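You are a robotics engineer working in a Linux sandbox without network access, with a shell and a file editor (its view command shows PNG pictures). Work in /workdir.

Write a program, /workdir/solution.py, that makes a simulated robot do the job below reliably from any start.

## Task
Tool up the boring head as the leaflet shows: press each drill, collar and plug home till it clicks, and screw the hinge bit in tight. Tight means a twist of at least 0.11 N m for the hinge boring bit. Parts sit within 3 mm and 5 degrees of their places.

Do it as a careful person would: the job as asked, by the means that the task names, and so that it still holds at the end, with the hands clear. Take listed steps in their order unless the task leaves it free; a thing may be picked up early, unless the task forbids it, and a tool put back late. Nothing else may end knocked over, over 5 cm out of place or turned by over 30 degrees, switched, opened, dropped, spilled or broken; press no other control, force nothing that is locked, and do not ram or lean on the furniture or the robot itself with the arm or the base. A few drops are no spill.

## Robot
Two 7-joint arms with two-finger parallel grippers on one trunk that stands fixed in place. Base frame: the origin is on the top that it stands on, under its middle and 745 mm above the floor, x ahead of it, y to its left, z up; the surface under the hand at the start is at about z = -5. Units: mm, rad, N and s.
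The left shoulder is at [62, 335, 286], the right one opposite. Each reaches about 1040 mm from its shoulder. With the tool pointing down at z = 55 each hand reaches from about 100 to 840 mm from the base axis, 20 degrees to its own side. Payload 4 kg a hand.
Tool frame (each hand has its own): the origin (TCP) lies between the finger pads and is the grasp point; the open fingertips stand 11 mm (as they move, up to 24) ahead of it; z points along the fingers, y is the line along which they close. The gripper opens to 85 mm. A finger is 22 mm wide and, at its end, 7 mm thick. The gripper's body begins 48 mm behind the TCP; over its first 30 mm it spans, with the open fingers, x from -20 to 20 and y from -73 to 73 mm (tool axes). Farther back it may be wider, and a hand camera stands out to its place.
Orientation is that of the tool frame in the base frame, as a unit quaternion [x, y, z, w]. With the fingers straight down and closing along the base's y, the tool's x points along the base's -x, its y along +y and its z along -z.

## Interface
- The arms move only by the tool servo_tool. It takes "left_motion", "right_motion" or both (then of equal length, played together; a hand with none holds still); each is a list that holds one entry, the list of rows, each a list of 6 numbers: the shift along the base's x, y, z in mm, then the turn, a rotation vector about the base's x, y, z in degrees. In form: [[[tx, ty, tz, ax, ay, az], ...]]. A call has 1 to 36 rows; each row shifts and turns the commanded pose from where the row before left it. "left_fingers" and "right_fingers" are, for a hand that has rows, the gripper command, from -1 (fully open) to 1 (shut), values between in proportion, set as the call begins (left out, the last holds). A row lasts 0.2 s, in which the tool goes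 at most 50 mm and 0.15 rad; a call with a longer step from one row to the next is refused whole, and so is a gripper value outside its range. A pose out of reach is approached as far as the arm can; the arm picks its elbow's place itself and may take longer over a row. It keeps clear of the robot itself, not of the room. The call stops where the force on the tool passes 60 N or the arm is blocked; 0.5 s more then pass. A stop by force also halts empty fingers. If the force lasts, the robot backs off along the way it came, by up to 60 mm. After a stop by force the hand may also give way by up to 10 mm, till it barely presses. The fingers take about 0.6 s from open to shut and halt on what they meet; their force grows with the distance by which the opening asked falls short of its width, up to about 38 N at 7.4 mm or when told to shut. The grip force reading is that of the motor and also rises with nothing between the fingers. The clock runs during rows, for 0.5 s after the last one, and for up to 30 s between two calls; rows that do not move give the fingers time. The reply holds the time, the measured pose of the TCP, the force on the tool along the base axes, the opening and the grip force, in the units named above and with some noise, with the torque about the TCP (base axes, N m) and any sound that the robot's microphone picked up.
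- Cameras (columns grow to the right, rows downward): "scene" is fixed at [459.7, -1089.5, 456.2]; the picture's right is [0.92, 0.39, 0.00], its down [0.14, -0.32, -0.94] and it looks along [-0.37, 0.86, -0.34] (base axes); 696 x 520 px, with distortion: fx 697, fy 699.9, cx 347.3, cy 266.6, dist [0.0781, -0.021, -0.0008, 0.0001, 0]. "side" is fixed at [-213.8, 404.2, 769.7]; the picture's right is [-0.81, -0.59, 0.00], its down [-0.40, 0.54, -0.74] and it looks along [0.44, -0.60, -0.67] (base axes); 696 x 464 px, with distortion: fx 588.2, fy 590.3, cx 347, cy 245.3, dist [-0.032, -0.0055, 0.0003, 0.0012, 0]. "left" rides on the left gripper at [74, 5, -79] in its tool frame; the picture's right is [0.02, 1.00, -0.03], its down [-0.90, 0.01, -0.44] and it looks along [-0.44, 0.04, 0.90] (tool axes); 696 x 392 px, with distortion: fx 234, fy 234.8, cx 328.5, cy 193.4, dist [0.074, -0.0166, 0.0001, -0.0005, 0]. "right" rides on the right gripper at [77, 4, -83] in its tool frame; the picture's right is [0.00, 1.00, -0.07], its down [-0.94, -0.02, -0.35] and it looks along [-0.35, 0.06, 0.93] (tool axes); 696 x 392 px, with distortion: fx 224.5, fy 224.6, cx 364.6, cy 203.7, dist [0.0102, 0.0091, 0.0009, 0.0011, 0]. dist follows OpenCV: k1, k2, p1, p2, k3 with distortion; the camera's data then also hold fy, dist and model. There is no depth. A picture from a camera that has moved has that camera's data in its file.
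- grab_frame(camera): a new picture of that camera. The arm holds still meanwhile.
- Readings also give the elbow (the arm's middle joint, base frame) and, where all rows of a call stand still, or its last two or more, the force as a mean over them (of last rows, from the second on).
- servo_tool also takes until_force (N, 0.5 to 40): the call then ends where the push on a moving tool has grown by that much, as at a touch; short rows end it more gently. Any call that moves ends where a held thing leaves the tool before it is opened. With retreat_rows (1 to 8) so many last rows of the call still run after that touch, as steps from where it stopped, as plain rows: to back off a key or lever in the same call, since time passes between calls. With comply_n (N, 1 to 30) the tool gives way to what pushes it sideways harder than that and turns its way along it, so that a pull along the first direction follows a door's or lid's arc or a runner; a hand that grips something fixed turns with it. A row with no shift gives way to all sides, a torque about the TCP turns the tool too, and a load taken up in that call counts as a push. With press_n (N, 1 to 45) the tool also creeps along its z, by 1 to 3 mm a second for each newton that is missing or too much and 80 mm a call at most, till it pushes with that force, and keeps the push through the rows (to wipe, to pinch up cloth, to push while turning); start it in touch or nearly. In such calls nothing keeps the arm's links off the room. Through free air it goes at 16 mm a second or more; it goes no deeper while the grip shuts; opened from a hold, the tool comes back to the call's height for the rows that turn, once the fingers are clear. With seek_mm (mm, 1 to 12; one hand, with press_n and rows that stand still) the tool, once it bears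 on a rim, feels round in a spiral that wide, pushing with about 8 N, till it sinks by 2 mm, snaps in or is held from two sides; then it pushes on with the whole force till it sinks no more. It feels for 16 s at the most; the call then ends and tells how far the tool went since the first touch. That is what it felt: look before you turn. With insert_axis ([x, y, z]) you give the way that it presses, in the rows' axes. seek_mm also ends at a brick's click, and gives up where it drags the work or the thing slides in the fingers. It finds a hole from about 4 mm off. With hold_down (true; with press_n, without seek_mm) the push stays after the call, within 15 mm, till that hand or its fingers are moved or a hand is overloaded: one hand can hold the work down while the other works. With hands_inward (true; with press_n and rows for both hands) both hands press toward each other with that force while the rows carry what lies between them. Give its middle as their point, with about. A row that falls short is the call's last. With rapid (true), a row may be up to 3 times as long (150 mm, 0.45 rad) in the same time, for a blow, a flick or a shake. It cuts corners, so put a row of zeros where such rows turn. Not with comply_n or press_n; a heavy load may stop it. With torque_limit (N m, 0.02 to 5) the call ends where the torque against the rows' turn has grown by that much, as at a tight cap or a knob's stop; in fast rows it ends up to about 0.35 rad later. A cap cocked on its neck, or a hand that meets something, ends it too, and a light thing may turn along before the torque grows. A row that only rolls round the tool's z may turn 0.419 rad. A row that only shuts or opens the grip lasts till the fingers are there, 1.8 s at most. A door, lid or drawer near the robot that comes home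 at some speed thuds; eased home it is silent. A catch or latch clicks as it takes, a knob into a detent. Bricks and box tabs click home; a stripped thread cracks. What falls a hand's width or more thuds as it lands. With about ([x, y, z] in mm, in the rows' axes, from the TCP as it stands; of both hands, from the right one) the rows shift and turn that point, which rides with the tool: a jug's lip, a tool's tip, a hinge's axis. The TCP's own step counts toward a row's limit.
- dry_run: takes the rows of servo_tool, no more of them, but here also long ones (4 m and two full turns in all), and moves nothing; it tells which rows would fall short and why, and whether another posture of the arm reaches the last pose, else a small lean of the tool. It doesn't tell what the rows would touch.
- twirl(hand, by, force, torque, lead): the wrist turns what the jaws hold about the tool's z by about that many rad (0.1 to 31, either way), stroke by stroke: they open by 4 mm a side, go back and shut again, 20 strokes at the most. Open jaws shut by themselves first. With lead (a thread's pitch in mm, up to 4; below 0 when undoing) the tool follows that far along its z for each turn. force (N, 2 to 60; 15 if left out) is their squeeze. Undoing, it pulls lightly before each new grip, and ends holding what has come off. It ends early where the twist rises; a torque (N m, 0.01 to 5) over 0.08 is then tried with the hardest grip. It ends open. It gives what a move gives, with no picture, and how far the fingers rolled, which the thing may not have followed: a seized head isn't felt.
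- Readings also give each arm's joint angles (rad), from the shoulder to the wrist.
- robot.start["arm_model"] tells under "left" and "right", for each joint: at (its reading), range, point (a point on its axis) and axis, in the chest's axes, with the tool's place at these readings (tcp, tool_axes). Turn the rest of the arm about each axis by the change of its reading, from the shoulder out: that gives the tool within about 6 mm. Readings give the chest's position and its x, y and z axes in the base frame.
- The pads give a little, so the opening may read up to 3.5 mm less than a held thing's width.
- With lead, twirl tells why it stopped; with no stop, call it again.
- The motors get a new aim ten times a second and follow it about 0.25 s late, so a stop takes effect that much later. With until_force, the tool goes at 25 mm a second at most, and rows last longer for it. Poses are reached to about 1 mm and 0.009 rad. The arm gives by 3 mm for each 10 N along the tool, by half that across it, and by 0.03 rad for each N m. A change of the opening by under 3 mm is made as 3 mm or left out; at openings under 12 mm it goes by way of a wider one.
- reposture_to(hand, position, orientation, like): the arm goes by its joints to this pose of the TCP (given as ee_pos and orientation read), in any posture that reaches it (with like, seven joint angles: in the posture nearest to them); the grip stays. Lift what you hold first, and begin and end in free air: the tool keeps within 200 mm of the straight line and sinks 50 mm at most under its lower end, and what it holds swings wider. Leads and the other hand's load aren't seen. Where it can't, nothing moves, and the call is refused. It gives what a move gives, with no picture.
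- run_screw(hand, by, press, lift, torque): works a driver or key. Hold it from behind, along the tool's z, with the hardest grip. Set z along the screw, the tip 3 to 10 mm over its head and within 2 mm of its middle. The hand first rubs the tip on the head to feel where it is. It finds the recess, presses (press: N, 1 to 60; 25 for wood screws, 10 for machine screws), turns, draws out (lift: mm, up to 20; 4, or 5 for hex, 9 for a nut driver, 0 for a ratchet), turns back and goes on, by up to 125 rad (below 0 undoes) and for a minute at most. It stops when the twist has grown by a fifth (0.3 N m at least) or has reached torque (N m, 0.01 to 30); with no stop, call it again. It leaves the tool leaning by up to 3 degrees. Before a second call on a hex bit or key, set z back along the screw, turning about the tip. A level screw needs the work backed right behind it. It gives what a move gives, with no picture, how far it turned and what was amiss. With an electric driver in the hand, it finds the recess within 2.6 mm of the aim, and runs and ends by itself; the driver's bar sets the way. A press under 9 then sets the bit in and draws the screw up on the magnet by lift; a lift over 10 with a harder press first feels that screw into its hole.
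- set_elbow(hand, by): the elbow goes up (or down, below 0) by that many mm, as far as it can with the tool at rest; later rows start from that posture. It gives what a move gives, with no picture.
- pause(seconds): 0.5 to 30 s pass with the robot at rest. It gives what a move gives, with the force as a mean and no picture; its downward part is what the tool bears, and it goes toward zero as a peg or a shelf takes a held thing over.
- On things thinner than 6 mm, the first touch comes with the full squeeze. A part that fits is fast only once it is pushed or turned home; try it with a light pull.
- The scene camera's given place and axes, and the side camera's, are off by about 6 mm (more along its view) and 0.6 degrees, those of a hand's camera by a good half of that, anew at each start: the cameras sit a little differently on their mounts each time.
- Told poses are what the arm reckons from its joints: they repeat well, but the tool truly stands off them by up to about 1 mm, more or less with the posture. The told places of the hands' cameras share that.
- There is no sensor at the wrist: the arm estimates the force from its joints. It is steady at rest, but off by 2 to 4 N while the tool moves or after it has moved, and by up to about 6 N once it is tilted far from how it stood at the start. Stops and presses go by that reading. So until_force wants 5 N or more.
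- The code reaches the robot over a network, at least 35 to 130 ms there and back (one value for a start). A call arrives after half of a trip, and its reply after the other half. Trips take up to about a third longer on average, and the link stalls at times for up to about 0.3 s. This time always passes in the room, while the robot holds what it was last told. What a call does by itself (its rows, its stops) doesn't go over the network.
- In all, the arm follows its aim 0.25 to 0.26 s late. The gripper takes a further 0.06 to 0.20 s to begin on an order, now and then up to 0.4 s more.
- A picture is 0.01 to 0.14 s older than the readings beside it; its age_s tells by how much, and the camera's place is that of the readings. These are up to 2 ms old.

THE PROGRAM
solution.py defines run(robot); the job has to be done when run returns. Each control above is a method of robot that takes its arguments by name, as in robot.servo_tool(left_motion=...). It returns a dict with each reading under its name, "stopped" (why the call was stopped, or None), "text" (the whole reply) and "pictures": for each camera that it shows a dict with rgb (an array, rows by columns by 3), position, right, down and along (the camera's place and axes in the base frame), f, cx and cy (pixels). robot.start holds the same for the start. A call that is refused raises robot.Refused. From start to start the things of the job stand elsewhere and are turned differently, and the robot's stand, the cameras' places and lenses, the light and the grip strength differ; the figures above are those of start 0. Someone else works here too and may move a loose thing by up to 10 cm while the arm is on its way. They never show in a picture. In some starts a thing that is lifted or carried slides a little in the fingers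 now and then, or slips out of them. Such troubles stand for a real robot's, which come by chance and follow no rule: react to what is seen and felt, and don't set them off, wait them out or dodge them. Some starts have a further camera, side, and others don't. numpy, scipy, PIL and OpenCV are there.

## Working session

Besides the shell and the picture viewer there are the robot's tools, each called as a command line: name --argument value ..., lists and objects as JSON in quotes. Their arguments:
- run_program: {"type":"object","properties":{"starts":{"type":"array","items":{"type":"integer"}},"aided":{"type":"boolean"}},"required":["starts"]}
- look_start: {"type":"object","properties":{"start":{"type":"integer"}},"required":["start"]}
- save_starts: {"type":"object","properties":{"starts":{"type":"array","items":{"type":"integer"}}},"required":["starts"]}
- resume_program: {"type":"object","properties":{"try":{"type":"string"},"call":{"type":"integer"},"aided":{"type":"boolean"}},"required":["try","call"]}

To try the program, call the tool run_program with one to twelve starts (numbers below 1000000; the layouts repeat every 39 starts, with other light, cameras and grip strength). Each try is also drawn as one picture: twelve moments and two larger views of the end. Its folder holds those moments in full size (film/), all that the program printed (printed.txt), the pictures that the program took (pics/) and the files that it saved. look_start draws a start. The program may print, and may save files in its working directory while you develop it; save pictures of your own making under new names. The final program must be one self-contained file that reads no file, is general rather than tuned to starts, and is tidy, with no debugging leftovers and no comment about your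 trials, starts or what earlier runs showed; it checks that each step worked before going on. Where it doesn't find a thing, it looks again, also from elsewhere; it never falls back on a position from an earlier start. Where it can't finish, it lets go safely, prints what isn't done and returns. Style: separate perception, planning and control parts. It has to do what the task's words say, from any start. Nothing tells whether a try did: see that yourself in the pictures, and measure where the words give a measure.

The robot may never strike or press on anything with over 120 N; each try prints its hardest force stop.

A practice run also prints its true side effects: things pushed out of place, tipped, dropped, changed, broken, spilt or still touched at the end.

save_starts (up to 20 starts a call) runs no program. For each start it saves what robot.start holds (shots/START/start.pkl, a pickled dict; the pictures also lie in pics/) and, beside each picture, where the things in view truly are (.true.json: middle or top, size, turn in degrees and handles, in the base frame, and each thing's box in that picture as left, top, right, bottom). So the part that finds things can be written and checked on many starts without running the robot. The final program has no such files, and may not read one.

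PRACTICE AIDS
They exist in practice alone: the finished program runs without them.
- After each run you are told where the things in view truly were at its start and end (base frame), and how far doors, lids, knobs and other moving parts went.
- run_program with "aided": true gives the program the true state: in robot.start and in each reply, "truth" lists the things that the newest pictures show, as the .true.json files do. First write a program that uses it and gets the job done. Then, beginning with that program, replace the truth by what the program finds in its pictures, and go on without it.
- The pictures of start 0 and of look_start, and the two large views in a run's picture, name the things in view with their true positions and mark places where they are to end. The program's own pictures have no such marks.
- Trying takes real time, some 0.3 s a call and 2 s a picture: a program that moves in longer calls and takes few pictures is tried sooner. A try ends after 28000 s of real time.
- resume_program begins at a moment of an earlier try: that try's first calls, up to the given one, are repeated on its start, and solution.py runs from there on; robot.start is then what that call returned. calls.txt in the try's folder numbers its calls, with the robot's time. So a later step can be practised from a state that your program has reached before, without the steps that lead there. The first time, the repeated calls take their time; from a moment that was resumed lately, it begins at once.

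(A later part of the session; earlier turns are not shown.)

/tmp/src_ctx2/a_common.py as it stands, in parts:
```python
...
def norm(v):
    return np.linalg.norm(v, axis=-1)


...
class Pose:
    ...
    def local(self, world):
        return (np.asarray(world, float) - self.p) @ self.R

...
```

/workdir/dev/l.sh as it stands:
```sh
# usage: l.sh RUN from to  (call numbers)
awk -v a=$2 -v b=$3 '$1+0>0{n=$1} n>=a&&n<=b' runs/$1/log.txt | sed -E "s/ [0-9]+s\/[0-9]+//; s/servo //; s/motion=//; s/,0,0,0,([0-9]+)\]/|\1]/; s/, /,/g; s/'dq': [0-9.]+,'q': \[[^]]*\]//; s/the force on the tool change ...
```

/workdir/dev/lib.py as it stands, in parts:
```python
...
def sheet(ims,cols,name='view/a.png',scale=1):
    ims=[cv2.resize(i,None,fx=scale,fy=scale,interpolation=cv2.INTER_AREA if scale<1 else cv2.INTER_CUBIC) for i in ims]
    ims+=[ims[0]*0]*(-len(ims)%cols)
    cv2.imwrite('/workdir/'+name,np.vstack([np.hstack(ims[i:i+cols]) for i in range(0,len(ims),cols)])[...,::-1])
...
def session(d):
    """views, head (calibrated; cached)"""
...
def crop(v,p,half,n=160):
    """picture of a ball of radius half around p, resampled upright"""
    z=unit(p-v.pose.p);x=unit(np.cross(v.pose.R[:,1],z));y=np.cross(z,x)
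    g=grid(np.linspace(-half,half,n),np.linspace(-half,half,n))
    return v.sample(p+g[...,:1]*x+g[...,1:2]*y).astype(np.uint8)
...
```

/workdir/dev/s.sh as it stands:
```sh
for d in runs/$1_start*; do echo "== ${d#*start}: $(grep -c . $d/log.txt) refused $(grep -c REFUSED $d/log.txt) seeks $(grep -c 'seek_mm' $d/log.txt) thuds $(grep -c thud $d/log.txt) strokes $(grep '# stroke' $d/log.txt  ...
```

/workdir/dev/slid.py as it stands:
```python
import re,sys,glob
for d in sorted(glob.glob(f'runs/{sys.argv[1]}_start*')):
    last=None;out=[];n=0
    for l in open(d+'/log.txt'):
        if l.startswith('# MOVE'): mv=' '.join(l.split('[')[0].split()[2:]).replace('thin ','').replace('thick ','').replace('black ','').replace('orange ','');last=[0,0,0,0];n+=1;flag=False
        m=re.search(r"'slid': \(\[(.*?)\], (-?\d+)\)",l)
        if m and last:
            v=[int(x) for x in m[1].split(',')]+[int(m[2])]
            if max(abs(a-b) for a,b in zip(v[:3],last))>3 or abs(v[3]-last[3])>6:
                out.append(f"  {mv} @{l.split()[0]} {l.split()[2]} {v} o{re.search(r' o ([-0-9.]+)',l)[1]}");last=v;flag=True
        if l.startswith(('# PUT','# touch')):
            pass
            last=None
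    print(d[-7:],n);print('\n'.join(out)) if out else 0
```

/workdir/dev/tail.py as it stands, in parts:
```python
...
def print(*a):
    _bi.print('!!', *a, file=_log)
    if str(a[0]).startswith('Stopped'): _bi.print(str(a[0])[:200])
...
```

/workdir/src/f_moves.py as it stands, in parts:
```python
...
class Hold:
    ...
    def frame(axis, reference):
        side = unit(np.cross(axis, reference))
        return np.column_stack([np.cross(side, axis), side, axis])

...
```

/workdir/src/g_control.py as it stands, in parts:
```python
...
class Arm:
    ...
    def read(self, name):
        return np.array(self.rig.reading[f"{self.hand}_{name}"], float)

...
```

run_program --starts '[6,14,15,16,17,18,19,20,21,22,24,25]' --aided true

```text
start 6: the program ran to its end; ended at 1091 s after 653 calls; force stops 0; side effects: none; picture: runs/021_start6/film.png
truly, at the start (base frame, mm): thin black drill middle [243.0, 152.0, 44.0], turned -85.0 degrees; thin orange drill middle [295.0, -496.0, 44.0], turned -85.0 degrees; thin black drill middle [184.0, 148.0, 44.0], turned -85.0 degrees; thin orange drill middle [243.0, -603.0, 44.0], turned -85.0 degrees; thin black drill middle [192.0, 45.0, 44.0], turned -85.0 degrees; thick black drill middle [239.0, -552.0, 44.0], turned -85.0 degrees; thick orange drill middle [247.0, 101.0, 44.0], turned -85.0 degrees; countersink collar middle [282.0, -540.0, 32.0], turned 51.0 degrees; countersink collar middle [304.0, -574.0, 32.0], turned -82.0 degrees; blanking plug middle [344.0, 171.0, 9.0], turned 58.0 degrees; blanking plug middle [392.0, -553.0, 9.0], turned 12.0 degrees; hinge boring bit middle [152.0, -35.0, 12.0], turned -159.0 degrees; boring head leaflet middle [498.0, -233.0, 141.0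], turned -99.0 degrees
truly, at the end (base frame, mm): thin black drill middle [241.0, -263.0, 105.0], turned -123.0 degrees; thin orange drill middle [234.0, -173.0, 105.0], turned -40.0 degrees; thin black drill middle [237.0, -203.0, 105.0], turned -55.0 degrees; thin orange drill middle [239.0, -233.0, 105.0], turned -71.0 degrees; thin black drill middle [232.0, -144.0, 105.0], turned -100.0 degrees; thick black drill middle [227.0, -84.0, 105.0], turned -101.0 degrees; thick orange drill middle [244.0, -293.0, 105.0], turned -101.0 degrees; countersink collar middle [244.0, -293.0, 115.0], turned 96.0 degrees; countersink collar middle [227.0, -84.0, 115.0], turned -96.0 degrees; blanking plug middle [246.0, -322.0, 87.0], turned 169.0 degrees; blanking plug middle [230.0, -114.0, 87.0], turned -56.0 degrees; hinge boring bit middle [250.0, -371.0, 100.0], turned -125.0 degrees

start 14: the program ran to its end; ended at 1172 s after 706 calls; force stops 0; side effects: none; picture: runs/021_start14/film.png
truly, at the start (base frame, mm): thin black drill middle [220.0, -575.0, 43.0], turned -95.0 degrees; thin orange drill middle [286.0, 126.0, 43.0], turned -95.0 degrees; thin black drill middle [350.0, 120.0, 43.0], turned -95.0 degrees; thin orange drill middle [276.0, 17.0, 43.0], turned -95.0 degrees; thin black drill middle [345.0, 66.0, 43.0], turned -95.0 degrees; thick black drill middle [289.0, -527.0, 43.0], turned -95.0 degrees; thick orange drill middle [215.0, -630.0, 43.0], turned -95.0 degrees; countersink collar middle [232.0, -512.0, 31.0], turned 136.0 degrees; countersink collar middle [273.0, -574.0, 31.0], turned -159.0 degrees; blanking plug middle [238.0, -19.0, 6.0], turned -47.0 degrees; blanking plug middle [185.0, -186.0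, 6.0], turned -123.0 degrees; hinge boring bit middle [423.0, -217.0, 9.0], turned 10.0 degrees; boring head leaflet middle [587.0, -365.0, 130.0], turned -89.0 degrees
truly, at the end (base frame, mm): thin black drill middle [280.0, -230.0, 109.0], turned -80.0 degrees; thin orange drill middle [283.0, -199.0, 109.0], turned -170.0 degrees; thin black drill middle [274.0, -294.0, 109.0], turned -95.0 degrees; thin orange drill middle [277.0, -262.0, 109.0], turned -94.0 degrees; thin black drill middle [286.0, -167.0, 109.0], turned -110.0 degrees; thick black drill middle [292.0, -103.0, 109.0], turned -95.0 degrees; thick orange drill middle [271.0, -326.0, 109.0], turned -5.0 degrees; countersink collar middle [271.0, -326.0, 120.0], turned 124.0 degrees; countersink collar middle [292.0, -103.0, 120.0], turned -147.0 degrees; blanking plug middle [289.0, -135.0, 89.0], turned 100.0 degrees; blanking plug middle [268.0, -357.0, 89.0], turned -95.0 degrees; hinge boring bit middle [263.0, -409.0, 103.0], turned -85.0 degrees

start 15: the program ran to its end; ended at 992 s after 566 calls; force stops 0; side effects: none; picture: runs/021_start15/film.png
truly, at the start (base frame, mm): thin black drill middle [274.0, 72.0, 37.0], turned -88.0 degrees; thin orange drill middle [299.0, -525.0, 37.0], turned -88.0 degrees; thin black drill middle [358.0, -469.0, 37.0], turned -88.0 degrees; thin orange drill middle [333.0, 127.0, 37.0], turned -88.0 degrees; thin black drill middle [330.0, 180.0, 37.0], turned -88.0 degrees; thick black drill middle [269.0, 177.0, 37.0], turned -88.0 degrees; thick orange drill middle [302.0, -577.0, 37.0], turned -88.0 degrees; countersink collar middle [358.0, -533.0, 25.0], turned -153.0 degrees; countersink collar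 middle [339.0, -583.0, 25.0], turned 102.0 degrees; blanking plug middle [257.0, 14.0, 1.0], turned -162.0 degrees; blanking plug middle [395.0, -337.0, 1.0], turned 4.0 degrees; hinge boring bit middle [235.0, -151.0, 4.0], turned 82.0 degrees; boring head leaflet middle [581.0, -286.0, 117.0], turned -90.0 degrees
truly, at the end (base frame, mm): thin black drill middle [307.0, -115.0, 100.0], turned -117.0 degrees; thin orange drill middle [311.0, -206.0, 100.0], turned -73.0 degrees; thin black drill middle [310.0, -176.0, 100.0], turned -72.0 degrees; thin orange drill middle [309.0, -145.0, 100.0], turned -72.0 degrees; thin black drill middle [313.0, -237.0, 100.0], turned -103.0 degrees; thick black drill middle [305.0, -53.0, 100.0], turned -57.0 degrees; thick orange drill middle [314.0, -268.0, 100.0], turned -42.0 degrees; countersink collar middle [305.0, -53.0, 110.0], turned -124.0 degrees; countersink collar middle [314.0, -268.0, 110.0], turned 101.0 degrees; blanking plug middle [306.0, -84.0, 81.0], turned 108.0 degrees; blanking plug middle [315.0, -298.0, 81.0], turned 119.0 degrees; hinge boring bit middle [317.0, -348.0, 95.0], turned 25.0 degrees

start 16: the program ran to its end; ended at 1068 s after 580 calls; force stops 0; side effects: none; picture: runs/021_start16/film.png
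truly, at the start (base frame, mm): thin black drill middle [105.0, 249.0, 39.0], turned -59.0 degrees; thin orange drill middle [54.0, 218.0, 39.0], turned -59.0 degrees; thin black drill middle [131.0, 205.0, 39.0], turned -59.0 degrees; thin orange drill middle [435.0, -311.0, 39.0], turned -59.0 degrees; thin black drill middle [106.0, 130.0, 39.0], turned -59.0 degrees; thick black drill middle [436.0, -430.0, 39.0], turned -59.0 degrees; thick orange drill middle [410.0, -385.0, 39.0], turned -59.0 degrees; countersink collar middle [406.0, -330.0, 27.0], turned -79.0 degrees; countersink collar middle [464.0, -383.0, 27.0], turned 125.0 degrees; blanking plug middle [194.0, 248.0, 4.0], turned -26.0 degrees; blanking plug middle [412.0, -96.0, 4.0], turned 13.0 degrees; hinge boring bit middle [272.0, 17.0, 7.0], turned 127.0 degrees; boring head leaflet middle [523.0, 24.0, 137.0], turned -57.0 degrees
truly, at the end (base frame, mm): thin black drill middle [285.0, -125.0, 100.0], turned -59.0 degrees; thin orange drill middle [240.0, -48.0, 100.0], turned -29.0 degrees; thin black drill middle [255.0, -74.0, 100.0], turned -75.0 degrees; thin orange drill middle [270.0, -99.0, 100.0], turned -105.0 degrees; thin black drill middle [225.0, -22.0, 100.0], turned -74.0 degrees; thick black drill middle [194.0, 29.0, 100.0], turned -30.0 degrees; thick orange drill middle [300.0, -151.0, 100.0], turned -59.0 degrees; countersink collar middle [194.0, 29.0, 110.0], turned -65.0 degrees; countersink collar middle [300.0, -151.0, 110.0], turned 127.0 degrees; blanking plug middle [315.0, -176.0, 81.0], turned 16.0 degrees; blanking plug middle [210.0, 3.0, 81.0], turned -74.0 degrees; hinge boring bit middle [340.0, -218.0, 94.0], turned -178.0 degrees

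start 17: the program ran to its end; ended at 992 s after 561 calls; force stops 0; side effects: none; picture: runs/021_start17/film.png
truly, at the start (base frame, mm): thin black drill middle [480.0, -359.0, 41.0], turned -54.0 degrees; thin orange drill middle [53.0, 134.0, 41.0], turned -54.0 degrees; thin black drill middle [131.0, 128.0, 41.0], turned -54.0 degrees; thin orange drill middle [101.0, 169.0, 41.0], turned -54.0 degrees; thin black drill middle [492.0, -477.0, 41.0], turned -54.0 degrees; thick black drill middle [113.0, 51.0, 41.0], turned -54.0 degrees; thick orange drill middle [462.0, -435.0, 41.0], turned -54.0 degrees; countersink collar middle [503.0, -427.0, 29.0], turned 143.0 degrees; countersink collar middle [451.0, -400.0, 29.0], turned -137.0 degrees; blanking plug middle [173.0, 27.0, 6.0], turned -139.0 degrees; blanking plug middle [592.0, -414.0, 6.0], turned 128.0 degrees; hinge boring bit middle [33.0, 229.0, 9.0], turned -130.0 degrees; boring head leaflet middle [536.0, -48.0, 122.0], turned -35.0 degrees
truly, at the end (base frame, mm): thin black drill middle [279.0, -139.0, 103.0], turned -40.0 degrees; thin orange drill middle [262.0, -114.0, 103.0], turned 6.0 degrees; thin black drill middle [244.0, -90.0, 103.0], turned -69.0 degrees; thin orange drill middle [297.0, -163.0, 103.0], turned -69.0 degrees; thin black drill middle [314.0, -187.0, 103.0], turned -39.0 degrees; thick black drill middle [210.0, -41.0, 103.0], turned -54.0 degrees; thick orange drill middle [332.0, -211.0, 103.0], turned -9.0 degrees; countersink collar middle [332.0, -211.0, 112.0], turned 144.0 degrees; countersink collar middle [210.0, -41.0, 112.0], turned -122.0 degrees; blanking plug middle [227.0, -66.0, 84.0], turned -54.0 degrees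; blanking plug middle [349.0, -236.0, 84.0], turned -78.0 degrees; hinge boring bit middle [377.0, -275.0, 97.0], turned 19.0 degrees

start 18: the program ran to its end; ended at 1214 s after 675 calls; force stops 0; side effects: none; picture: runs/021_start18/film.png
truly, at the start (base frame, mm): thin black drill middle [263.0, 115.0, 41.0], turned -94.0 degrees; thin orange drill middle [208.0, -638.0, 41.0], turned -94.0 degrees; thin black drill middle [320.0, 58.0, 41.0], turned -94.0 degrees; thin orange drill middle [255.0, 10.0, 41.0], turned -94.0 degrees; thin black drill middle [324.0, 111.0, 41.0], turned -94.0 degrees; thick black drill middle [277.0, -538.0, 41.0], turned -94.0 degrees; thick orange drill middle [212.0, -586.0, 41.0], turned -94.0 degrees; countersink collar middle [255.0, -584.0, 30.0], turned -106.0 degrees; countersink collar middle [264.0, -643.0, 30.0], turned -97.0 degrees; blanking plug middle [155.0, -92.0, 5.0], turned 9.0 degrees; blanking plug middle [144.0, -492.0, 5.0], turned 76.0 degrees; hinge boring bit middle [203.0, -72.0, 10.0], turned 147.0 degrees; boring head leaflet middle [508.0, -232.0, 131.0], turned -84.0 degrees
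truly, at the end (base frame, mm): thin black drill middle [263.0, -241.0, 105.0], turned -79.0 degrees; thin orange drill middle [260.0, -271.0, 105.0], turned -66.0 degrees; thin black drill middle [267.0, -179.0, 105.0], turned -109.0 degrees; thin orange drill middle [265.0, -210.0, 105.0], turned -64.0 degrees; thin black drill middle [258.0, -302.0, 105.0], turned -124.0 degrees; thick black drill middle [271.0, -118.0, 105.0], turned -109.0 degrees; thick orange drill middle [256.0, -332.0, 105.0], turned -139.0 degrees; countersink collar middle [271.0, -118.0, 114.0], turned -105.0 degrees; countersink collar middle [256.0, -332.0, 114.0], turned -58.0 degrees; blanking plug middle [269.0, -149.0, 85.0], turned 85.0 degrees; blanking plug middle [254.0, -363.0, 85.0], turned -79.0 degrees; hinge boring bit middle [250.0, -412.0, 99.0], turned 79.0 degrees

start 19: the program ran to its end; ended at 979 s after 539 calls; force stops 0; side effects: none; picture: runs/021_start19/film.png
truly, at the start (base frame, mm): thin black drill middle [181.0, 142.0, 40.0], turned -76.0 degrees; thin orange drill middle [256.0, 104.0, 40.0], turned -76.0 degrees; thin black drill middle [401.0, -473.0, 40.0], turned -76.0 degrees; thin orange drill middle [243.0, 158.0, 40.0], turned -76.0 degrees; thin black drill middle [366.0, -595.0, 40.0], turned -76.0 degrees; thick black drill middle [207.0, 36.0, 40.0], turned -76.0 degrees; thick orange drill middle [352.0, -542.0, 40.0], turned -76.0 degrees; countersink collar middle [406.0, -551.0, 28.0], turned -77.0 degrees; countersink collar middle [351.0, -466.0, 28.0], turned -160.0 degrees; blanking plug middle [180.0, -235.0, 2.0], turned 149.0 degrees; blanking plug middle [408.0, -318.0, 2.0], turned -160.0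 degrees; hinge boring bit middle [391.0, -65.0, 5.0], turned -150.0 degrees; boring head leaflet middle [601.0, -145.0, 128.0], turned -68.0 degrees
truly, at the end (base frame, mm): thin black drill middle [278.0, -135.0, 106.0], turned -106.0 degrees; thin orange drill middle [286.0, -166.0, 106.0], turned -61.0 degrees; thin black drill middle [293.0, -196.0, 106.0], turned -61.0 degrees; thin orange drill middle [301.0, -227.0, 106.0], turned -76.0 degrees; thin black drill middle [309.0, -258.0, 106.0], turned -61.0 degrees; thick black drill middle [262.0, -73.0, 106.0], turned -76.0 degrees; thick orange drill middle [317.0, -289.0, 106.0], turned -61.0 degrees; countersink collar middle [317.0, -289.0, 116.0], turned -78.0 degrees; countersink collar middle [262.0, -73.0, 116.0], turned -130.0 degrees; blanking plug middle [270.0, -104.0, 86.0], turned -30.0 degrees; blanking plug middle [325.0, -320.0, 86.0], turned -75.0 degrees; hinge boring bit middle [337.0, -371.0, 100.0], turned 31.0 degrees

start 20: the program ran to its end; ended at 911 s after 547 calls; force stops 0; side effects: none; picture: runs/021_start20/film.png
truly, at the start (base frame, mm): thin black drill middle [162.0, -541.0, 39.0], turned -91.0 degrees; thin orange drill middle [177.0, 57.0, 39.0], turned -91.0 degrees; thin black drill middle [239.0, 158.0, 39.0], turned -91.0 degrees; thin orange drill middle [223.0, -492.0, 39.0], turned -91.0 degrees; thin black drill middle [179.0, 160.0, 39.0], turned -91.0 degrees; thick black drill middle [237.0, 107.0, 39.0], turned -91.0 degrees; thick orange drill middle [161.0, -593.0, 39.0], turned -91.0 degrees; countersink collar middle [201.0, -609.0, 27.0], turned -179.0 degrees; countersink collar middle [200.0, -529.0,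 27.0], turned -81.0 degrees; blanking plug middle [158.0, 213.0, 4.0], turned -52.0 degrees; blanking plug middle [167.0, -421.0, 3.0], turned -65.0 degrees; hinge boring bit middle [322.0, -176.0, 7.0], turned -9.0 degrees; boring head leaflet middle [511.0, -134.0, 122.0], turned -88.0 degrees
truly, at the end (base frame, mm): thin black drill middle [195.0, -195.0, 100.0], turned 103.0 degrees; thin orange drill middle [196.0, -165.0, 100.0], turned -136.0 degrees; thin black drill middle [194.0, -254.0, 100.0], turned -31.0 degrees; thin orange drill middle [195.0, -224.0, 100.0], turned -17.0 degrees; thin black drill middle [197.0, -135.0, 100.0], turned -76.0 degrees; thick black drill middle [198.0, -75.0, 100.0], turned -91.0 degrees; thick orange drill middle [193.0, -284.0, 100.0], turned -166.0 degrees; countersink collar middle [193.0, -284.0, 110.0], turned -80.0 degrees; countersink collar middle [198.0, -75.0, 110.0], turned -67.0 degrees; blanking plug middle [193.0, -314.0, 82.0], turned -135.0 degrees; blanking plug middle [198.0, -105.0, 82.0], turned -16.0 degrees; hinge boring bit middle [259.0, -20.0, 17.0], turned 128.0 degrees
Stopped: no way was found to bring the hinge bit to its seat. Not done: hinge bit at socket 10

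start 21: the program ran to its end; ended at 345 s after 159 calls; force stops 0; side effects: none; picture: runs/021_start21/film.png
truly, at the start (base frame, mm): thin black drill middle [9.0, 167.0, 37.0], turned -59.0 degrees; thin orange drill middle [393.0, -484.0, 37.0], turned -59.0 degrees; thin black drill middle [61.0, 198.0, 37.0], turned -59.0 degrees; thin orange drill middle [392.0, -362.0, 37.0], turned -59.0 degrees; thin black drill middle [62.0, 76.0, 37.0], turned -59.0 degrees; thick black drill middle [88.0, 152.0, 37.0], turned -59.0 degrees; thick orange drill middle [366.0, -438.0, 37.0], turned -59.0 degrees; countersink collar middle [428.0, -453.0, 25.0], turned 16.0 degrees; countersink collar middle [400.0, -411.0, 25.0], turned -139.0 degrees; blanking plug middle [108.0, -142.0, 0.0], turned 28.0 degrees; blanking plug middle [228.0, -320.0, 1.0], turned -9.0 degrees; hinge boring bit middle [-19.0, 205.0, 14.0], turned 143.0 degrees; boring head leaflet middle [457.0, -61.0, 130.0], turned -64.0 degrees
truly, at the end (base frame, mm): thin black drill middle [9.0, 167.0, 37.0], turned -59.0 degrees; thin orange drill middle [393.0, -484.0, 37.0], turned -59.0 degrees; thin black drill middle [61.0, 198.0, 37.0], turned -59.0 degrees; thin orange drill middle [392.0, -362.0, 37.0], turned -59.0 degrees; thin black drill middle [62.0, 76.0, 37.0], turned -59.0 degrees; thick black drill middle [125.0, 40.0, 13.0], turned -113.0 degrees; thick orange drill middle [366.0, -438.0, 37.0], turned -59.0 degrees; countersink collar middle [428.0, -453.0, 25.0], turned 16.0 degrees; countersink collar middle [400.0, -411.0, 25.0], turned -139.0 degrees; blanking plug middle [108.0, -142.0, 0.0], turned 28.0 degrees; blanking plug middle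 [228.0, -320.0, 1.0], turned -9.0 degrees; hinge boring bit middle [-19.0, 205.0, 14.0], turned 143.0 degrees
Stopped: no way was found to bring the thick black drill to its seat. Not done: thick black drill at socket 1, thin black drill at socket 3, thin orange drill at socket 4, thin black drill at socket 5

start 22: the program ran to its end; ended at 1214 s after 722 calls; force stops 0; side effects: none; picture: runs/021_start22/film.png
truly, at the start (base frame, mm): thin black drill middle [275.0, -615.0, 44.0], turned -88.0 degrees; thin orange drill middle [249.0, 34.0, 44.0], turned -88.0 degrees; thin black drill middle [273.0, -562.0, 44.0], turned -88.0 degrees; thin orange drill middle [307.0, 143.0, 44.0], turned -88.0 degrees; thin black drill middle [245.0, 141.0, 44.0], turned -88.0 degrees; thick black drill middle [333.0, -506.0, 44.0], turned -88.0 degrees; thick orange drill middle [309.0, 90.0, 44.0], turned -88.0 degrees; countersink collar middle [282.0, -511.0, 32.0], turned -58.0 degrees; countersink collar middle [328.0, -587.0, 32.0], turned 167.0 degrees; blanking plug middle [224.0, -223.0, 7.0], turned -153.0 degrees; blanking plug middle [215.0, -572.0, 7.0], turned 11.0 degrees; hinge boring bit middle [368.0, -99.0, 10.0], turned -17.0 degrees; boring head leaflet middle [590.0, -92.0, 140.0], turned -80.0 degrees
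truly, at the end (base frame, mm): thin black drill middle [288.0, -275.0, 108.0], turned -88.0 degrees; thin orange drill middle [284.0, -182.0, 108.0], turned -58.0 degrees; thin black drill middle [285.0, -213.0, 108.0], turned -73.0 degrees; thin orange drill middle [286.0, -244.0, 108.0], turned -88.0 degrees; thin black drill middle [283.0, -151.0, 108.0], turned -118.0 degrees; thick black drill middle [280.0, -88.0, 108.0], turned -58.0 degrees; thick orange drill middle [289.0, -306.0, 108.0], turned -103.0 degrees; countersink collar middle [289.0, -306.0, 118.0], turned -51.0 degrees; countersink collar middle [280.0, -88.0, 118.0], turned 167.0 degrees; blanking plug middle [290.0, -337.0, 89.0], turned 62.0 degrees; blanking plug middle [281.0, -120.0, 89.0], turned -88.0 degrees; hinge boring bit middle [292.0, -388.0, 102.0], turned 80.0 degrees

start 24: the program ran to its end; ended at 436 s after 247 calls; force stops 0; side effects: none; picture: runs/021_start24/film.png
truly, at the start (base frame, mm): thin black drill middle [208.0, -520.0, 37.0], turned -86.0 degrees; thin orange drill middle [225.0, 185.0, 37.0], turned -86.0 degrees; thin black drill middle [164.0, 181.0, 37.0], turned -86.0 degrees; thin orange drill middle [228.0, 133.0, 37.0], turned -86.0 degrees; thin black drill middle [171.0, 77.0, 37.0], turned -86.0 degrees; thick black drill middle [266.0, -464.0, 37.0], turned -86.0 degrees; thick orange drill middle [212.0, -572.0, 37.0], turned -86.0 degrees; countersink collar middle [281.0, -520.0, 26.0], turned 10.0 degrees; countersink collar middle [242.0, -562.0, 26.0], turned -178.0 degrees; blanking plug middle [266.0, 178.0, 2.0], turned -130.0 degrees; blanking plug middle [325.0, -393.0, 2.0], turned -94.0 degrees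; hinge boring bit middle [269.0, -150.0, 10.0], turned 6.0 degrees; boring head leaflet middle [470.0, -111.0, 132.0], turned -96.0 degrees
truly, at the end (base frame, mm): thin black drill middle [212.0, -171.0, 100.0], turned -26.0 degrees; thin orange drill middle [214.0, -202.0, 100.0], turned -85.0 degrees; thin black drill middle [145.0, 39.0, 0.0], turned 85.0 degrees; thin orange drill middle [210.0, -141.0, 100.0], turned -71.0 degrees; thin black drill middle [208.0, -111.0, 100.0], turned -87.0 degrees; thick black drill middle [204.0, -50.0, 100.0], turned -86.0 degrees; thick orange drill middle [212.0, -572.0, 37.0], turned -86.0 degrees; countersink collar middle [281.0, -520.0, 26.0], turned 10.0 degrees; countersink collar middle [242.0, -562.0, 26.0], turned -178.0 degrees; blanking plug middle [266.0, 178.0, 2.0], turned -130.0 degrees; blanking plug middle [325.0, -393.0, 2.0], turned -94.0 degrees; hinge boring bit middle [269.0, -150.0, 10.0], turned 6.0 degrees
Stopped: no way was found to bring the thin black drill to its seat. Not done: thin black drill at socket 7, thick orange drill at socket 8, plug at socket 2, plug at socket 9, collar at socket 1, col

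start 25: the simulator could not run this start; take another
```

```bash
cd /workdir; sh dev/s.sh 021 120 2>/dev/null; python3 dev/slid.py 021 2>&1 | tail -50
```

```text
== 14: 851 refused 0 seeks 0 thuds 0 strokes 0.37 0.42 19.2 touch 5.56 
1 the thin orange drill slipped in the fingers
1 the thin orange drill is not where it was
1 the thin black drill slipped in the fingers
1 the collar slipped in the fingers
1 the collar is not where it was
== 15: 684 refused 0 seeks 5 thuds 0 strokes 0.17 1.64 19.0 touch 5.82 
== 16: 697 refused 0 seeks 1 thuds 0 strokes 0.04 0.78 18.9 touch 5.36 
1 the hinge bit is not where it was
== 17: 674 refused 0 seeks 0 thuds 0 strokes 2.69 0.43 21.5 touch 5.54 
== 18: 794 refused 0 seeks 0 thuds 0 strokes 1.63 0.35 18.4 touch 5.10 
1 the thick orange drill is not where it was
1 the collar is not where it was
1 the collar could not be gripped
== 19: 643 refused 0 seeks 0 thuds 0 strokes 2.4 1.22 24.4 touch 7.13 
== 20: 649 refused 0 seeks 1 thuds 0 strokes  
1 the left arm stopped on its way: stopped (left hand): the held thing left the tool; the commanded pose is now the mea
1 Stopped: no way was found to bring the hinge bit to its seat. Not done: hinge bit at socket 10
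== 21: 180 refused 0 seeks 0 thuds 1 strokes  
1 the right arm stopped on its way: stopped (right hand): the held thing left the tool; the commanded pose is now the m
1 Stopped: no way was found to bring the thick black drill to its seat. Not done: thick black drill at socket 1, thin b
== 22: 848 refused 0 seeks 1 thuds 0 strokes 1.58 0.43 20.4 touch 5.44 
1 the plug slipped in the fingers
1 the plug is not where it was
1 the plug could not be gripped
1 the collar is not where it was
== 24: 298 refused 0 seeks 5 thuds 1 strokes  
1 the right arm stopped on its way: stopped (right hand): the held thing left the tool; the commanded pose is now the m
1 Stopped: no way was found to bring the thin black drill to its seat. Not done: thin black drill at socket 7, thick or
== 25: 8 refused 0 seeks 0 thuds 0 strokes  
== 6: 780 refused 2 seeks 0 thuds 0 strokes 0.46 0.73 21.1 touch 5.70 
1 the plug is not where it was
1 the plug could not be gripped
1 the plug is not where it was
1 the collar is not where it was
start14 24
  drill 3 right seat firm @144 servo [1, 0, 22, 0] o4.7
  drill 3 right seat firm @147 repos [-4, 0, -6, 25] o4.7
  drill 6 left seat firm @312 servo [0, 0, 23, 0] o4.7
  drill 6 left seat firm @315 repos [1, 0, 1, 0] o4.7
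  collar 0 right seat firm @518 servo [2, -5, 23, 0] o0.0
  collar 0 right seat firm @519 servo [3, -6, 48, 0] o0.0
start15 18
start16 19
  plug 1 left flat square @281 servo [0, 0, 1, 8] o18.4
  hinge bit 9 right flat skew @467 servo [0, -2, 4, -5] o43.9
start17 18
  plug 8 right flat square @346 servo [1, 0, 0, -11] o18.8
  plug 8 right flat square @365 servo [3, 0, -5, 0] o18.3
start18 19
  drill 2 right seat firm @125 repos [0, 0, 4, 0] o14.8
start19 16
start20 17
  hinge bit 9 left hole square @540 repos [-79, 5, 31, 123] o0.0
start21 1
  drill 0 right seat firm @120 repos [-53, -6, 151, 72] o0.0
start22 21
  drill 4 right seat firm @192 servo [1, -1, -4, 0] o15.6
  drill 5 right seat firm @229 servo [1, 0, -4, 0] o15.6
  plug 1 left flat skew @310 servo [0, 1, 19, 19] o0.0
  plug 1 left flat skew @311 servo [-58, 27, 0, -89] o0.0
  plug 8 left flat square @397 servo [0, -1, -5, 20] o18.8
  plug 8 right seat firm @426 servo [-2, 0, 3, 89] o19.2
start24 6
  drill 6 right seat firm @237 repos [-1, 26, 112, -6] o0.0
start25 0
_start6 21
  plug 1 left flat square @277 servo [0, 0, -1, 10] o18.8
  plug 1 left seat firm @300 servo [1, 3, 8, 89] o6.1
  plug 1 left seat firm @301 servo [7, 13, 7, 91] o34.8
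```

```bash
cd /workdir; for s in 20 21 24; do grep '# found' runs/021_start$s/log.txt | tail -1; done; cat > /tmp/v.py <<'E'
exec(open('/workdir/dev/lib.py').read())
ims=[]
for s,p in((20,[259,-20,17]),(21,[125,40,13]),(24,[145,39,0])):
    vs,H=session(f'runs/021_start{s}');p=np.array(p,float)
    print(s,[t for t in vs[-1].meta['truth'] if norm(t['centre']-p)<5],H.frame.local(p))
    ims+=[crop(v,p,110,330) for v in vs[-2:]]
sheet([ims[i] for i in (0,2,4,1,3,5)],3)
E
export OMP_NUM_THREADS=1 OPENBLAS_NUM_THREADS=1; python3 /tmp/v.py; sed -n 41,70p dev/lib.py | cut -c1-200
```

```text
# found hinge bit 0.48 [258.67 -20.45  16.29] [ 0.  0. -1.] [ 0.49 -1.06]
# found thick black drill 0.31 [ 255.25 -286.7     4.22] [-0.61  0.79  0.  ] [ 0.13 -1.18]
# found thin black drill 0.44 [143.58  38.3   -0.55] [-1.    0.09  0.  ] [ 0.03 -0.92]
20 [{'name': 'hinge boring bit', 'centre': [259.0, -20.0, 17.0], 'size': [33.0, 33.0, 46.0], 'yaw': 128.0, 'tilt': 180, 'foot_top_z': [-6.0, 40.0]}] [-200.25   59.26  -62.4 ]
21 [{'name': 'thick black drill', 'centre': [125.0, 40.0, 13.0], 'size': [15.0, 15.0, 78.0], 'yaw': -113.0, 'tilt': 78, 'foot_top_z': [-4.0, 31.0]}] [-211.44    9.77  -65.92]
24 [{'name': 'thin black drill', 'centre': [145.0, 39.0, 0.0], 'size': [15.0, 15.0, 77.0], 'yaw': 85.0, 'tilt': 90, 'foot_top_z': [-10.0, 10.0]}] [-238.47  -52.55  -78.97]
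NAMES={'blanking plug':'plug','countersink collar':'collar','hinge boring bit':'hinge bit'}
def pshow(patch,part=None,n=130):
    inv=np.linalg.inv(np.float32([[1 / 3, 1.2, -0.9], [1 / 3, 0, 1.8], [1 / 3, -1.2, -0.9]]))
    im=np.exp(patch.tones@inv)-10; im=np.clip(im*min(3,110/np.median(im)),0,255)*(0.6+0.4*patch.clear[...,None])
    k=n/len(im);im=cv2.resize(im.astype(np.uint8),(n,n))
    if part:
        o,ax,an=patch.frames(part.shape,part.vector()[None]);L=(o+part.shape.points@ax)[0];w=part.shape.weights[int(round(an[0]/part.shape.ANGLES[1]))]
        px=(L[:,:2]*patch.zoom/L[:,2:]+patch.n+0.5)*k-0.5
        for (x,y),ww in zip(px,w):
            if ww>0 and 0<=x<n-1 and 0<=y<n-1: im[int(round(y)),int(round(x))]=(255,255,0) if ww>1 else (255,0,255)
    return im
def wire(v,solids,im=None,col=(0,255,0),k=1):
    im=cv2.resize(np.clip(v.rgb*min(2.5,100/np.median(v.rgb)),0,255).astype(np.uint8),None,fx=k,fy=k) if im is None else im
    for s in solids:
        h=s.half;t=np.linspace(-1,1,40);L=[]
        if s.round:
            L=[np.stack([h[0]*np.cos(t*np.pi),h[0]*np.sin(t*np.pi),0*t+z*h[2]],1) for z in(-1,1)]
            d=unit(np.cross(s.pose.local(v.pose.p),UP));L+=[q*d*h[0]+t[:,None]*UP*h[2] for q in(-1,1)]
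        else: L=[np.roll(np.stack([t,0*t+a,0*t+b],1),r,1)*h for r in range(3) for a in(-1,1) for b in(-1,1)]
        for l in L:
            w=s.pose.world(l);ok=v.sees(w,[s]) | v.sees(w+unit(v.pose.p-w),[s])
            for x,y in (v.project(w)[ok]+0.5)*k-0.5: im[int(round(y)),int(round(x))]=col
    return im
def cut(v,im,p,n,k=1):
    x,y=(v.project(np.array(p,float))*k).astype(int);im=np.pad(im,((n,n),(n,n),(0,0)));return im[y+n//2:y+n//2+n,x+n//2:x+n//2+n]
def topview(solids,c,half=110,n=260,z0=-10):
    g=grid(np.linspace(-half,half,n),np.linspace(half,-half,n))+[c[0],c[1],0];o=np.array([c[0],c[1],20000.]);d=np.full((n,n),np.inf)
    for s in solids:
        if s.pose.p[2]<420: d=np.minimum(d,s.entry(o,g-o))
    z=np.nan_to_num(20000*(1-d),neginf=-20)
```

View /workdir/view/a.png

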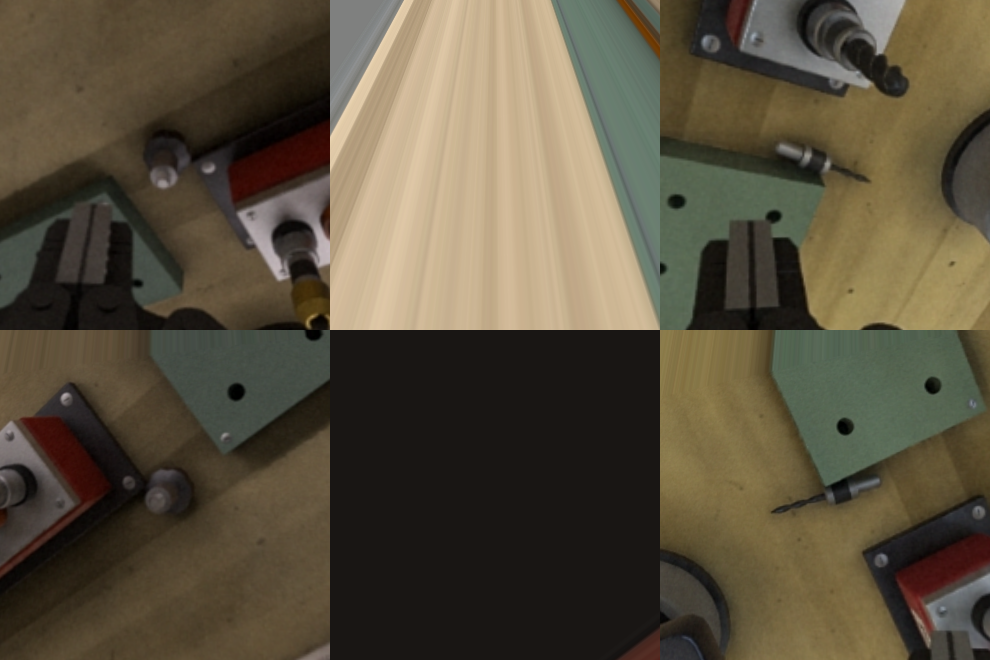

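```bash
cd /workdir; sh dev/l.sh 021_start22 390 428 130 | grep -v -e repos -e LOOK; sh dev/l.sh 021_start6 273 300 130 | grep -v -e repos -e LOOK
```

```text
390 l [0,0,0|2] -> [212.3,-219.8,107.4] F [-0.3,-0.2,-0.2] o 36.0 
# again plug 0.55 [5.49 0.19 0.  ] 8.0
392 l [0,0,-59|4] -> [212.5,-220.0,48.1] F [-0.4,0.5,-0.3] o 36.0 
# again plug 0.45 [ 8.34 -0.19  0.  ] 6.3
394 l [2.9,-0.8,-3,-0,0,6.3,2] -> [214.8,-220.6,45.8] F [0.0,0.0,0.9] o 36.0 
395 l [0,0,-22|6] until_f=8 -> [215.4,-220.5,23.3] F [-0.3,-0.1,2.1] o 36.0 
396 l [0,0,0|1] fingers=1.0 -> [215.4,-220.5,23.4] F [-0.4,0.0,2.4] o 18.8 
397 l [0,0,22|4] -> [215.1,-220.5,45.2] F [-0.2,0.7,1.0] o 18.8 {slid: ([0,-1,-5],20)}
398 l [-2.9,0.8,62,0,-0,-6.3,4] -> [212.5,-219.4,107.6] F [-0.7,0.5,0.2] o 18.8 {slid: ([0,0,-6],20)}
404 l [0,0,-40|10] until_f=8 -> [292.3,47.0,63.6] F [0.0,0.3,-1.5] o 18.8 {slid: ([0,-1,-5],20)}
405 l [0,0,-16|15] until_f=5 -> [292.5,47.1,52.9] F [0.3,-0.5,-0.7] o 18.8 {stopped: touch,slid: ([0,-1,-5],20)}
# PUT False [ 0.14  0.18 -2.36]
406 l [0,0,0|1] fingers=0.44 -> [292.5,47.1,52.8] F [0.2,-0.1,-0.8] o 23.6 {slid: ([13,0,12],89)}
407 l [0,0,0|1] fingers=0.17 -> [292.5,47.1,52.8] F [0.1,-0.1,-0.8] o 35.6 {slid: ([13,0,12],89)}
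408 l [0,0,48|4] -> [292.5,47.3,101.5] F [0.6,0.5,-3.5] o 35.6 
# again plug 0.28 [-0.06 -6.08  0.  ] 0.0
# MOVE plug 8 right seat firm [ 0.  0. -1.] 3.8
415 r [0,0,0|2] -> [281.2,34.7,109.5] F [0.3,-2.7,1.8] o 35.6 
# again plug 0.4 [-10.49 -10.98   0.  ] 0.0
417 r [0,0,0|2] -> [281.2,34.7,109.5] F [0.2,-2.5,1.8] o 35.6 
!! the plug is not where it was
# MOVE plug 8 right seat firm [ 0.  0. -1.] 2.5
419 r [0,0,0|2] -> [271.0,24.2,109.5] F [-0.8,-1.1,0.5] o 35.6 
# again plug 0.39 [-1.46 -1.19  0.  ] 0.0
421 r [0,0,-23|2] -> [270.4,23.5,86.4] F [0.5,-1.3,1.4] o 35.6 
# again plug 0.37 [-0.94 -0.7   0.  ] 0.0
423 r [-0.8,-0.5,-3|2] -> [269.5,23.8,83.2] F [-0.3,-1.2,1.0] o 35.6 
424 r [0,0,-22|6] until_f=8 -> [270.0,23.5,60.9] F [-0.4,-1.6,1.3] o 35.6 
425 r [0,0,0|1] fingers=1.0 -> [270.0,23.5,61.0] F [-0.2,-1.5,1.2] o 14.4 
426 r [0,0,0|1] fingers=0.54 -> [270.0,23.5,61.0] F [-0.3,-1.6,1.2] o 19.2 {slid: ([-2,0,3],89)}
427 r [0,0,0|1] fingers=0.17 -> [270.0,23.5,60.9] F [-0.3,-1.6,1.3] o 35.2 {slid: ([-2,0,3],89)}
428 r [0.8,0.5,48|4] -> [271.1,24.2,109.5] F [-1.1,0.3,0.0] o 35.2 
!! the plug could not be gripped
# again plug 0.51 [-0.7  -0.84  0.  ] 4.1
274 l [-2,-0,-3,-0.4,-0.7,-4,2] -> [334.1,155.5,50.4] F [-1.6,0.7,-0.4] o 34.4 
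275 l [0,0,-22|6] until_f=8 -> [334.3,156.0,28.3] F [0.5,1.0,1.1] o 34.4 
276 l [0,0,0|1] fingers=1.0 -> [334.2,156.0,28.3] F [0.9,-1.1,-1.5] o 18.8 
277 l [0,0,22|4] -> [334.3,155.6,50.4] F [-1.3,1.9,1.1] o 18.8 {slid: ([0,0,-1],10)}
278 l [2,0,26,0.4,0.7,4,3] -> [336.4,155.6,76.3] F [-0.2,-0.5,0.9] o 18.8 {slid: ([1,-1,0],10)}
282 l [0,0,-40|10] until_f=8 -> [235.9,53.3,66.3] F [1.7,-1.5,-0.6] o 18.4 {slid: ([0,0,1],11)}
283 l [0,0,-16|15] until_f=5 -> [236.5,52.9,58.7] F [0.3,-0.4,0.8] o 18.4 {stopped: touch,slid: ([0,0,1],11)}
# PUT False [ 0.31 -0.01  0.97]
284 l [0,0,0|1] fingers=0.45 -> [236.5,52.9,58.7] F [0.1,-0.5,0.3] o 23.9 {slid: ([-12,-4,14],89)}
285 l [0,0,0|1] fingers=0.18 -> [236.5,52.9,58.6] F [0.2,-0.6,0.3] o 34.8 {slid: ([-12,-4,14],89)}
286 l [0,0,48|4] -> [236.0,53.4,107.0] F [0.2,1.5,-1.9] o 34.8 
# again plug 0.24 [-8.91 -3.08  0.  ] 0.0
# MOVE plug 1 left seat firm [ 0.  0. -1.] 2.5
289 l [0,0,0|2] -> [223.0,43.7,110.0] F [-0.5,1.4,-0.9] o 34.8 
# again plug 0.28 [-13.13  -8.47   0.  ] 0.0
291 l [0,0,0|2] -> [223.0,43.7,109.9] F [-0.5,1.4,-0.9] o 34.8 
!! the plug is not where it was
# MOVE plug 1 left seat firm [ 0.  0. -1.] 1.9
293 l [0,0,0|2] -> [210.3,36.4,110.1] F [0.3,0.7,-1.0] o 34.8 
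# again plug 0.32 [-1.26 -0.99  0.  ] 0.0
295 l [0,0,-23|2] -> [210.7,36.3,87.0] F [2.7,-1.2,0.6] o 34.8 
# again plug 0.26 [-0.49 -0.81  0.  ] 0.0
297 l [-0.3,-0.7,-3|2] -> [210.5,35.2,83.9] F [-1.5,1.0,0.2] o 34.8 
298 l [0,0,-22|6] until_f=8 -> [210.0,35.2,61.8] F [0.3,2.3,-2.3] o 34.8 
299 l [0,0,0|1] fingers=1.0 -> [211.6,34.8,66.3] F [2.0,0.8,1.9] o 0.0 {stopped: the held thing left the tool; the commanded pose 
300 l [0,0,0|1] fingers=0.88 -> [211.6,34.7,66.1] F [-0.2,0.4,0.8] o 6.1 {slid: ([1,3,8],89)}
```

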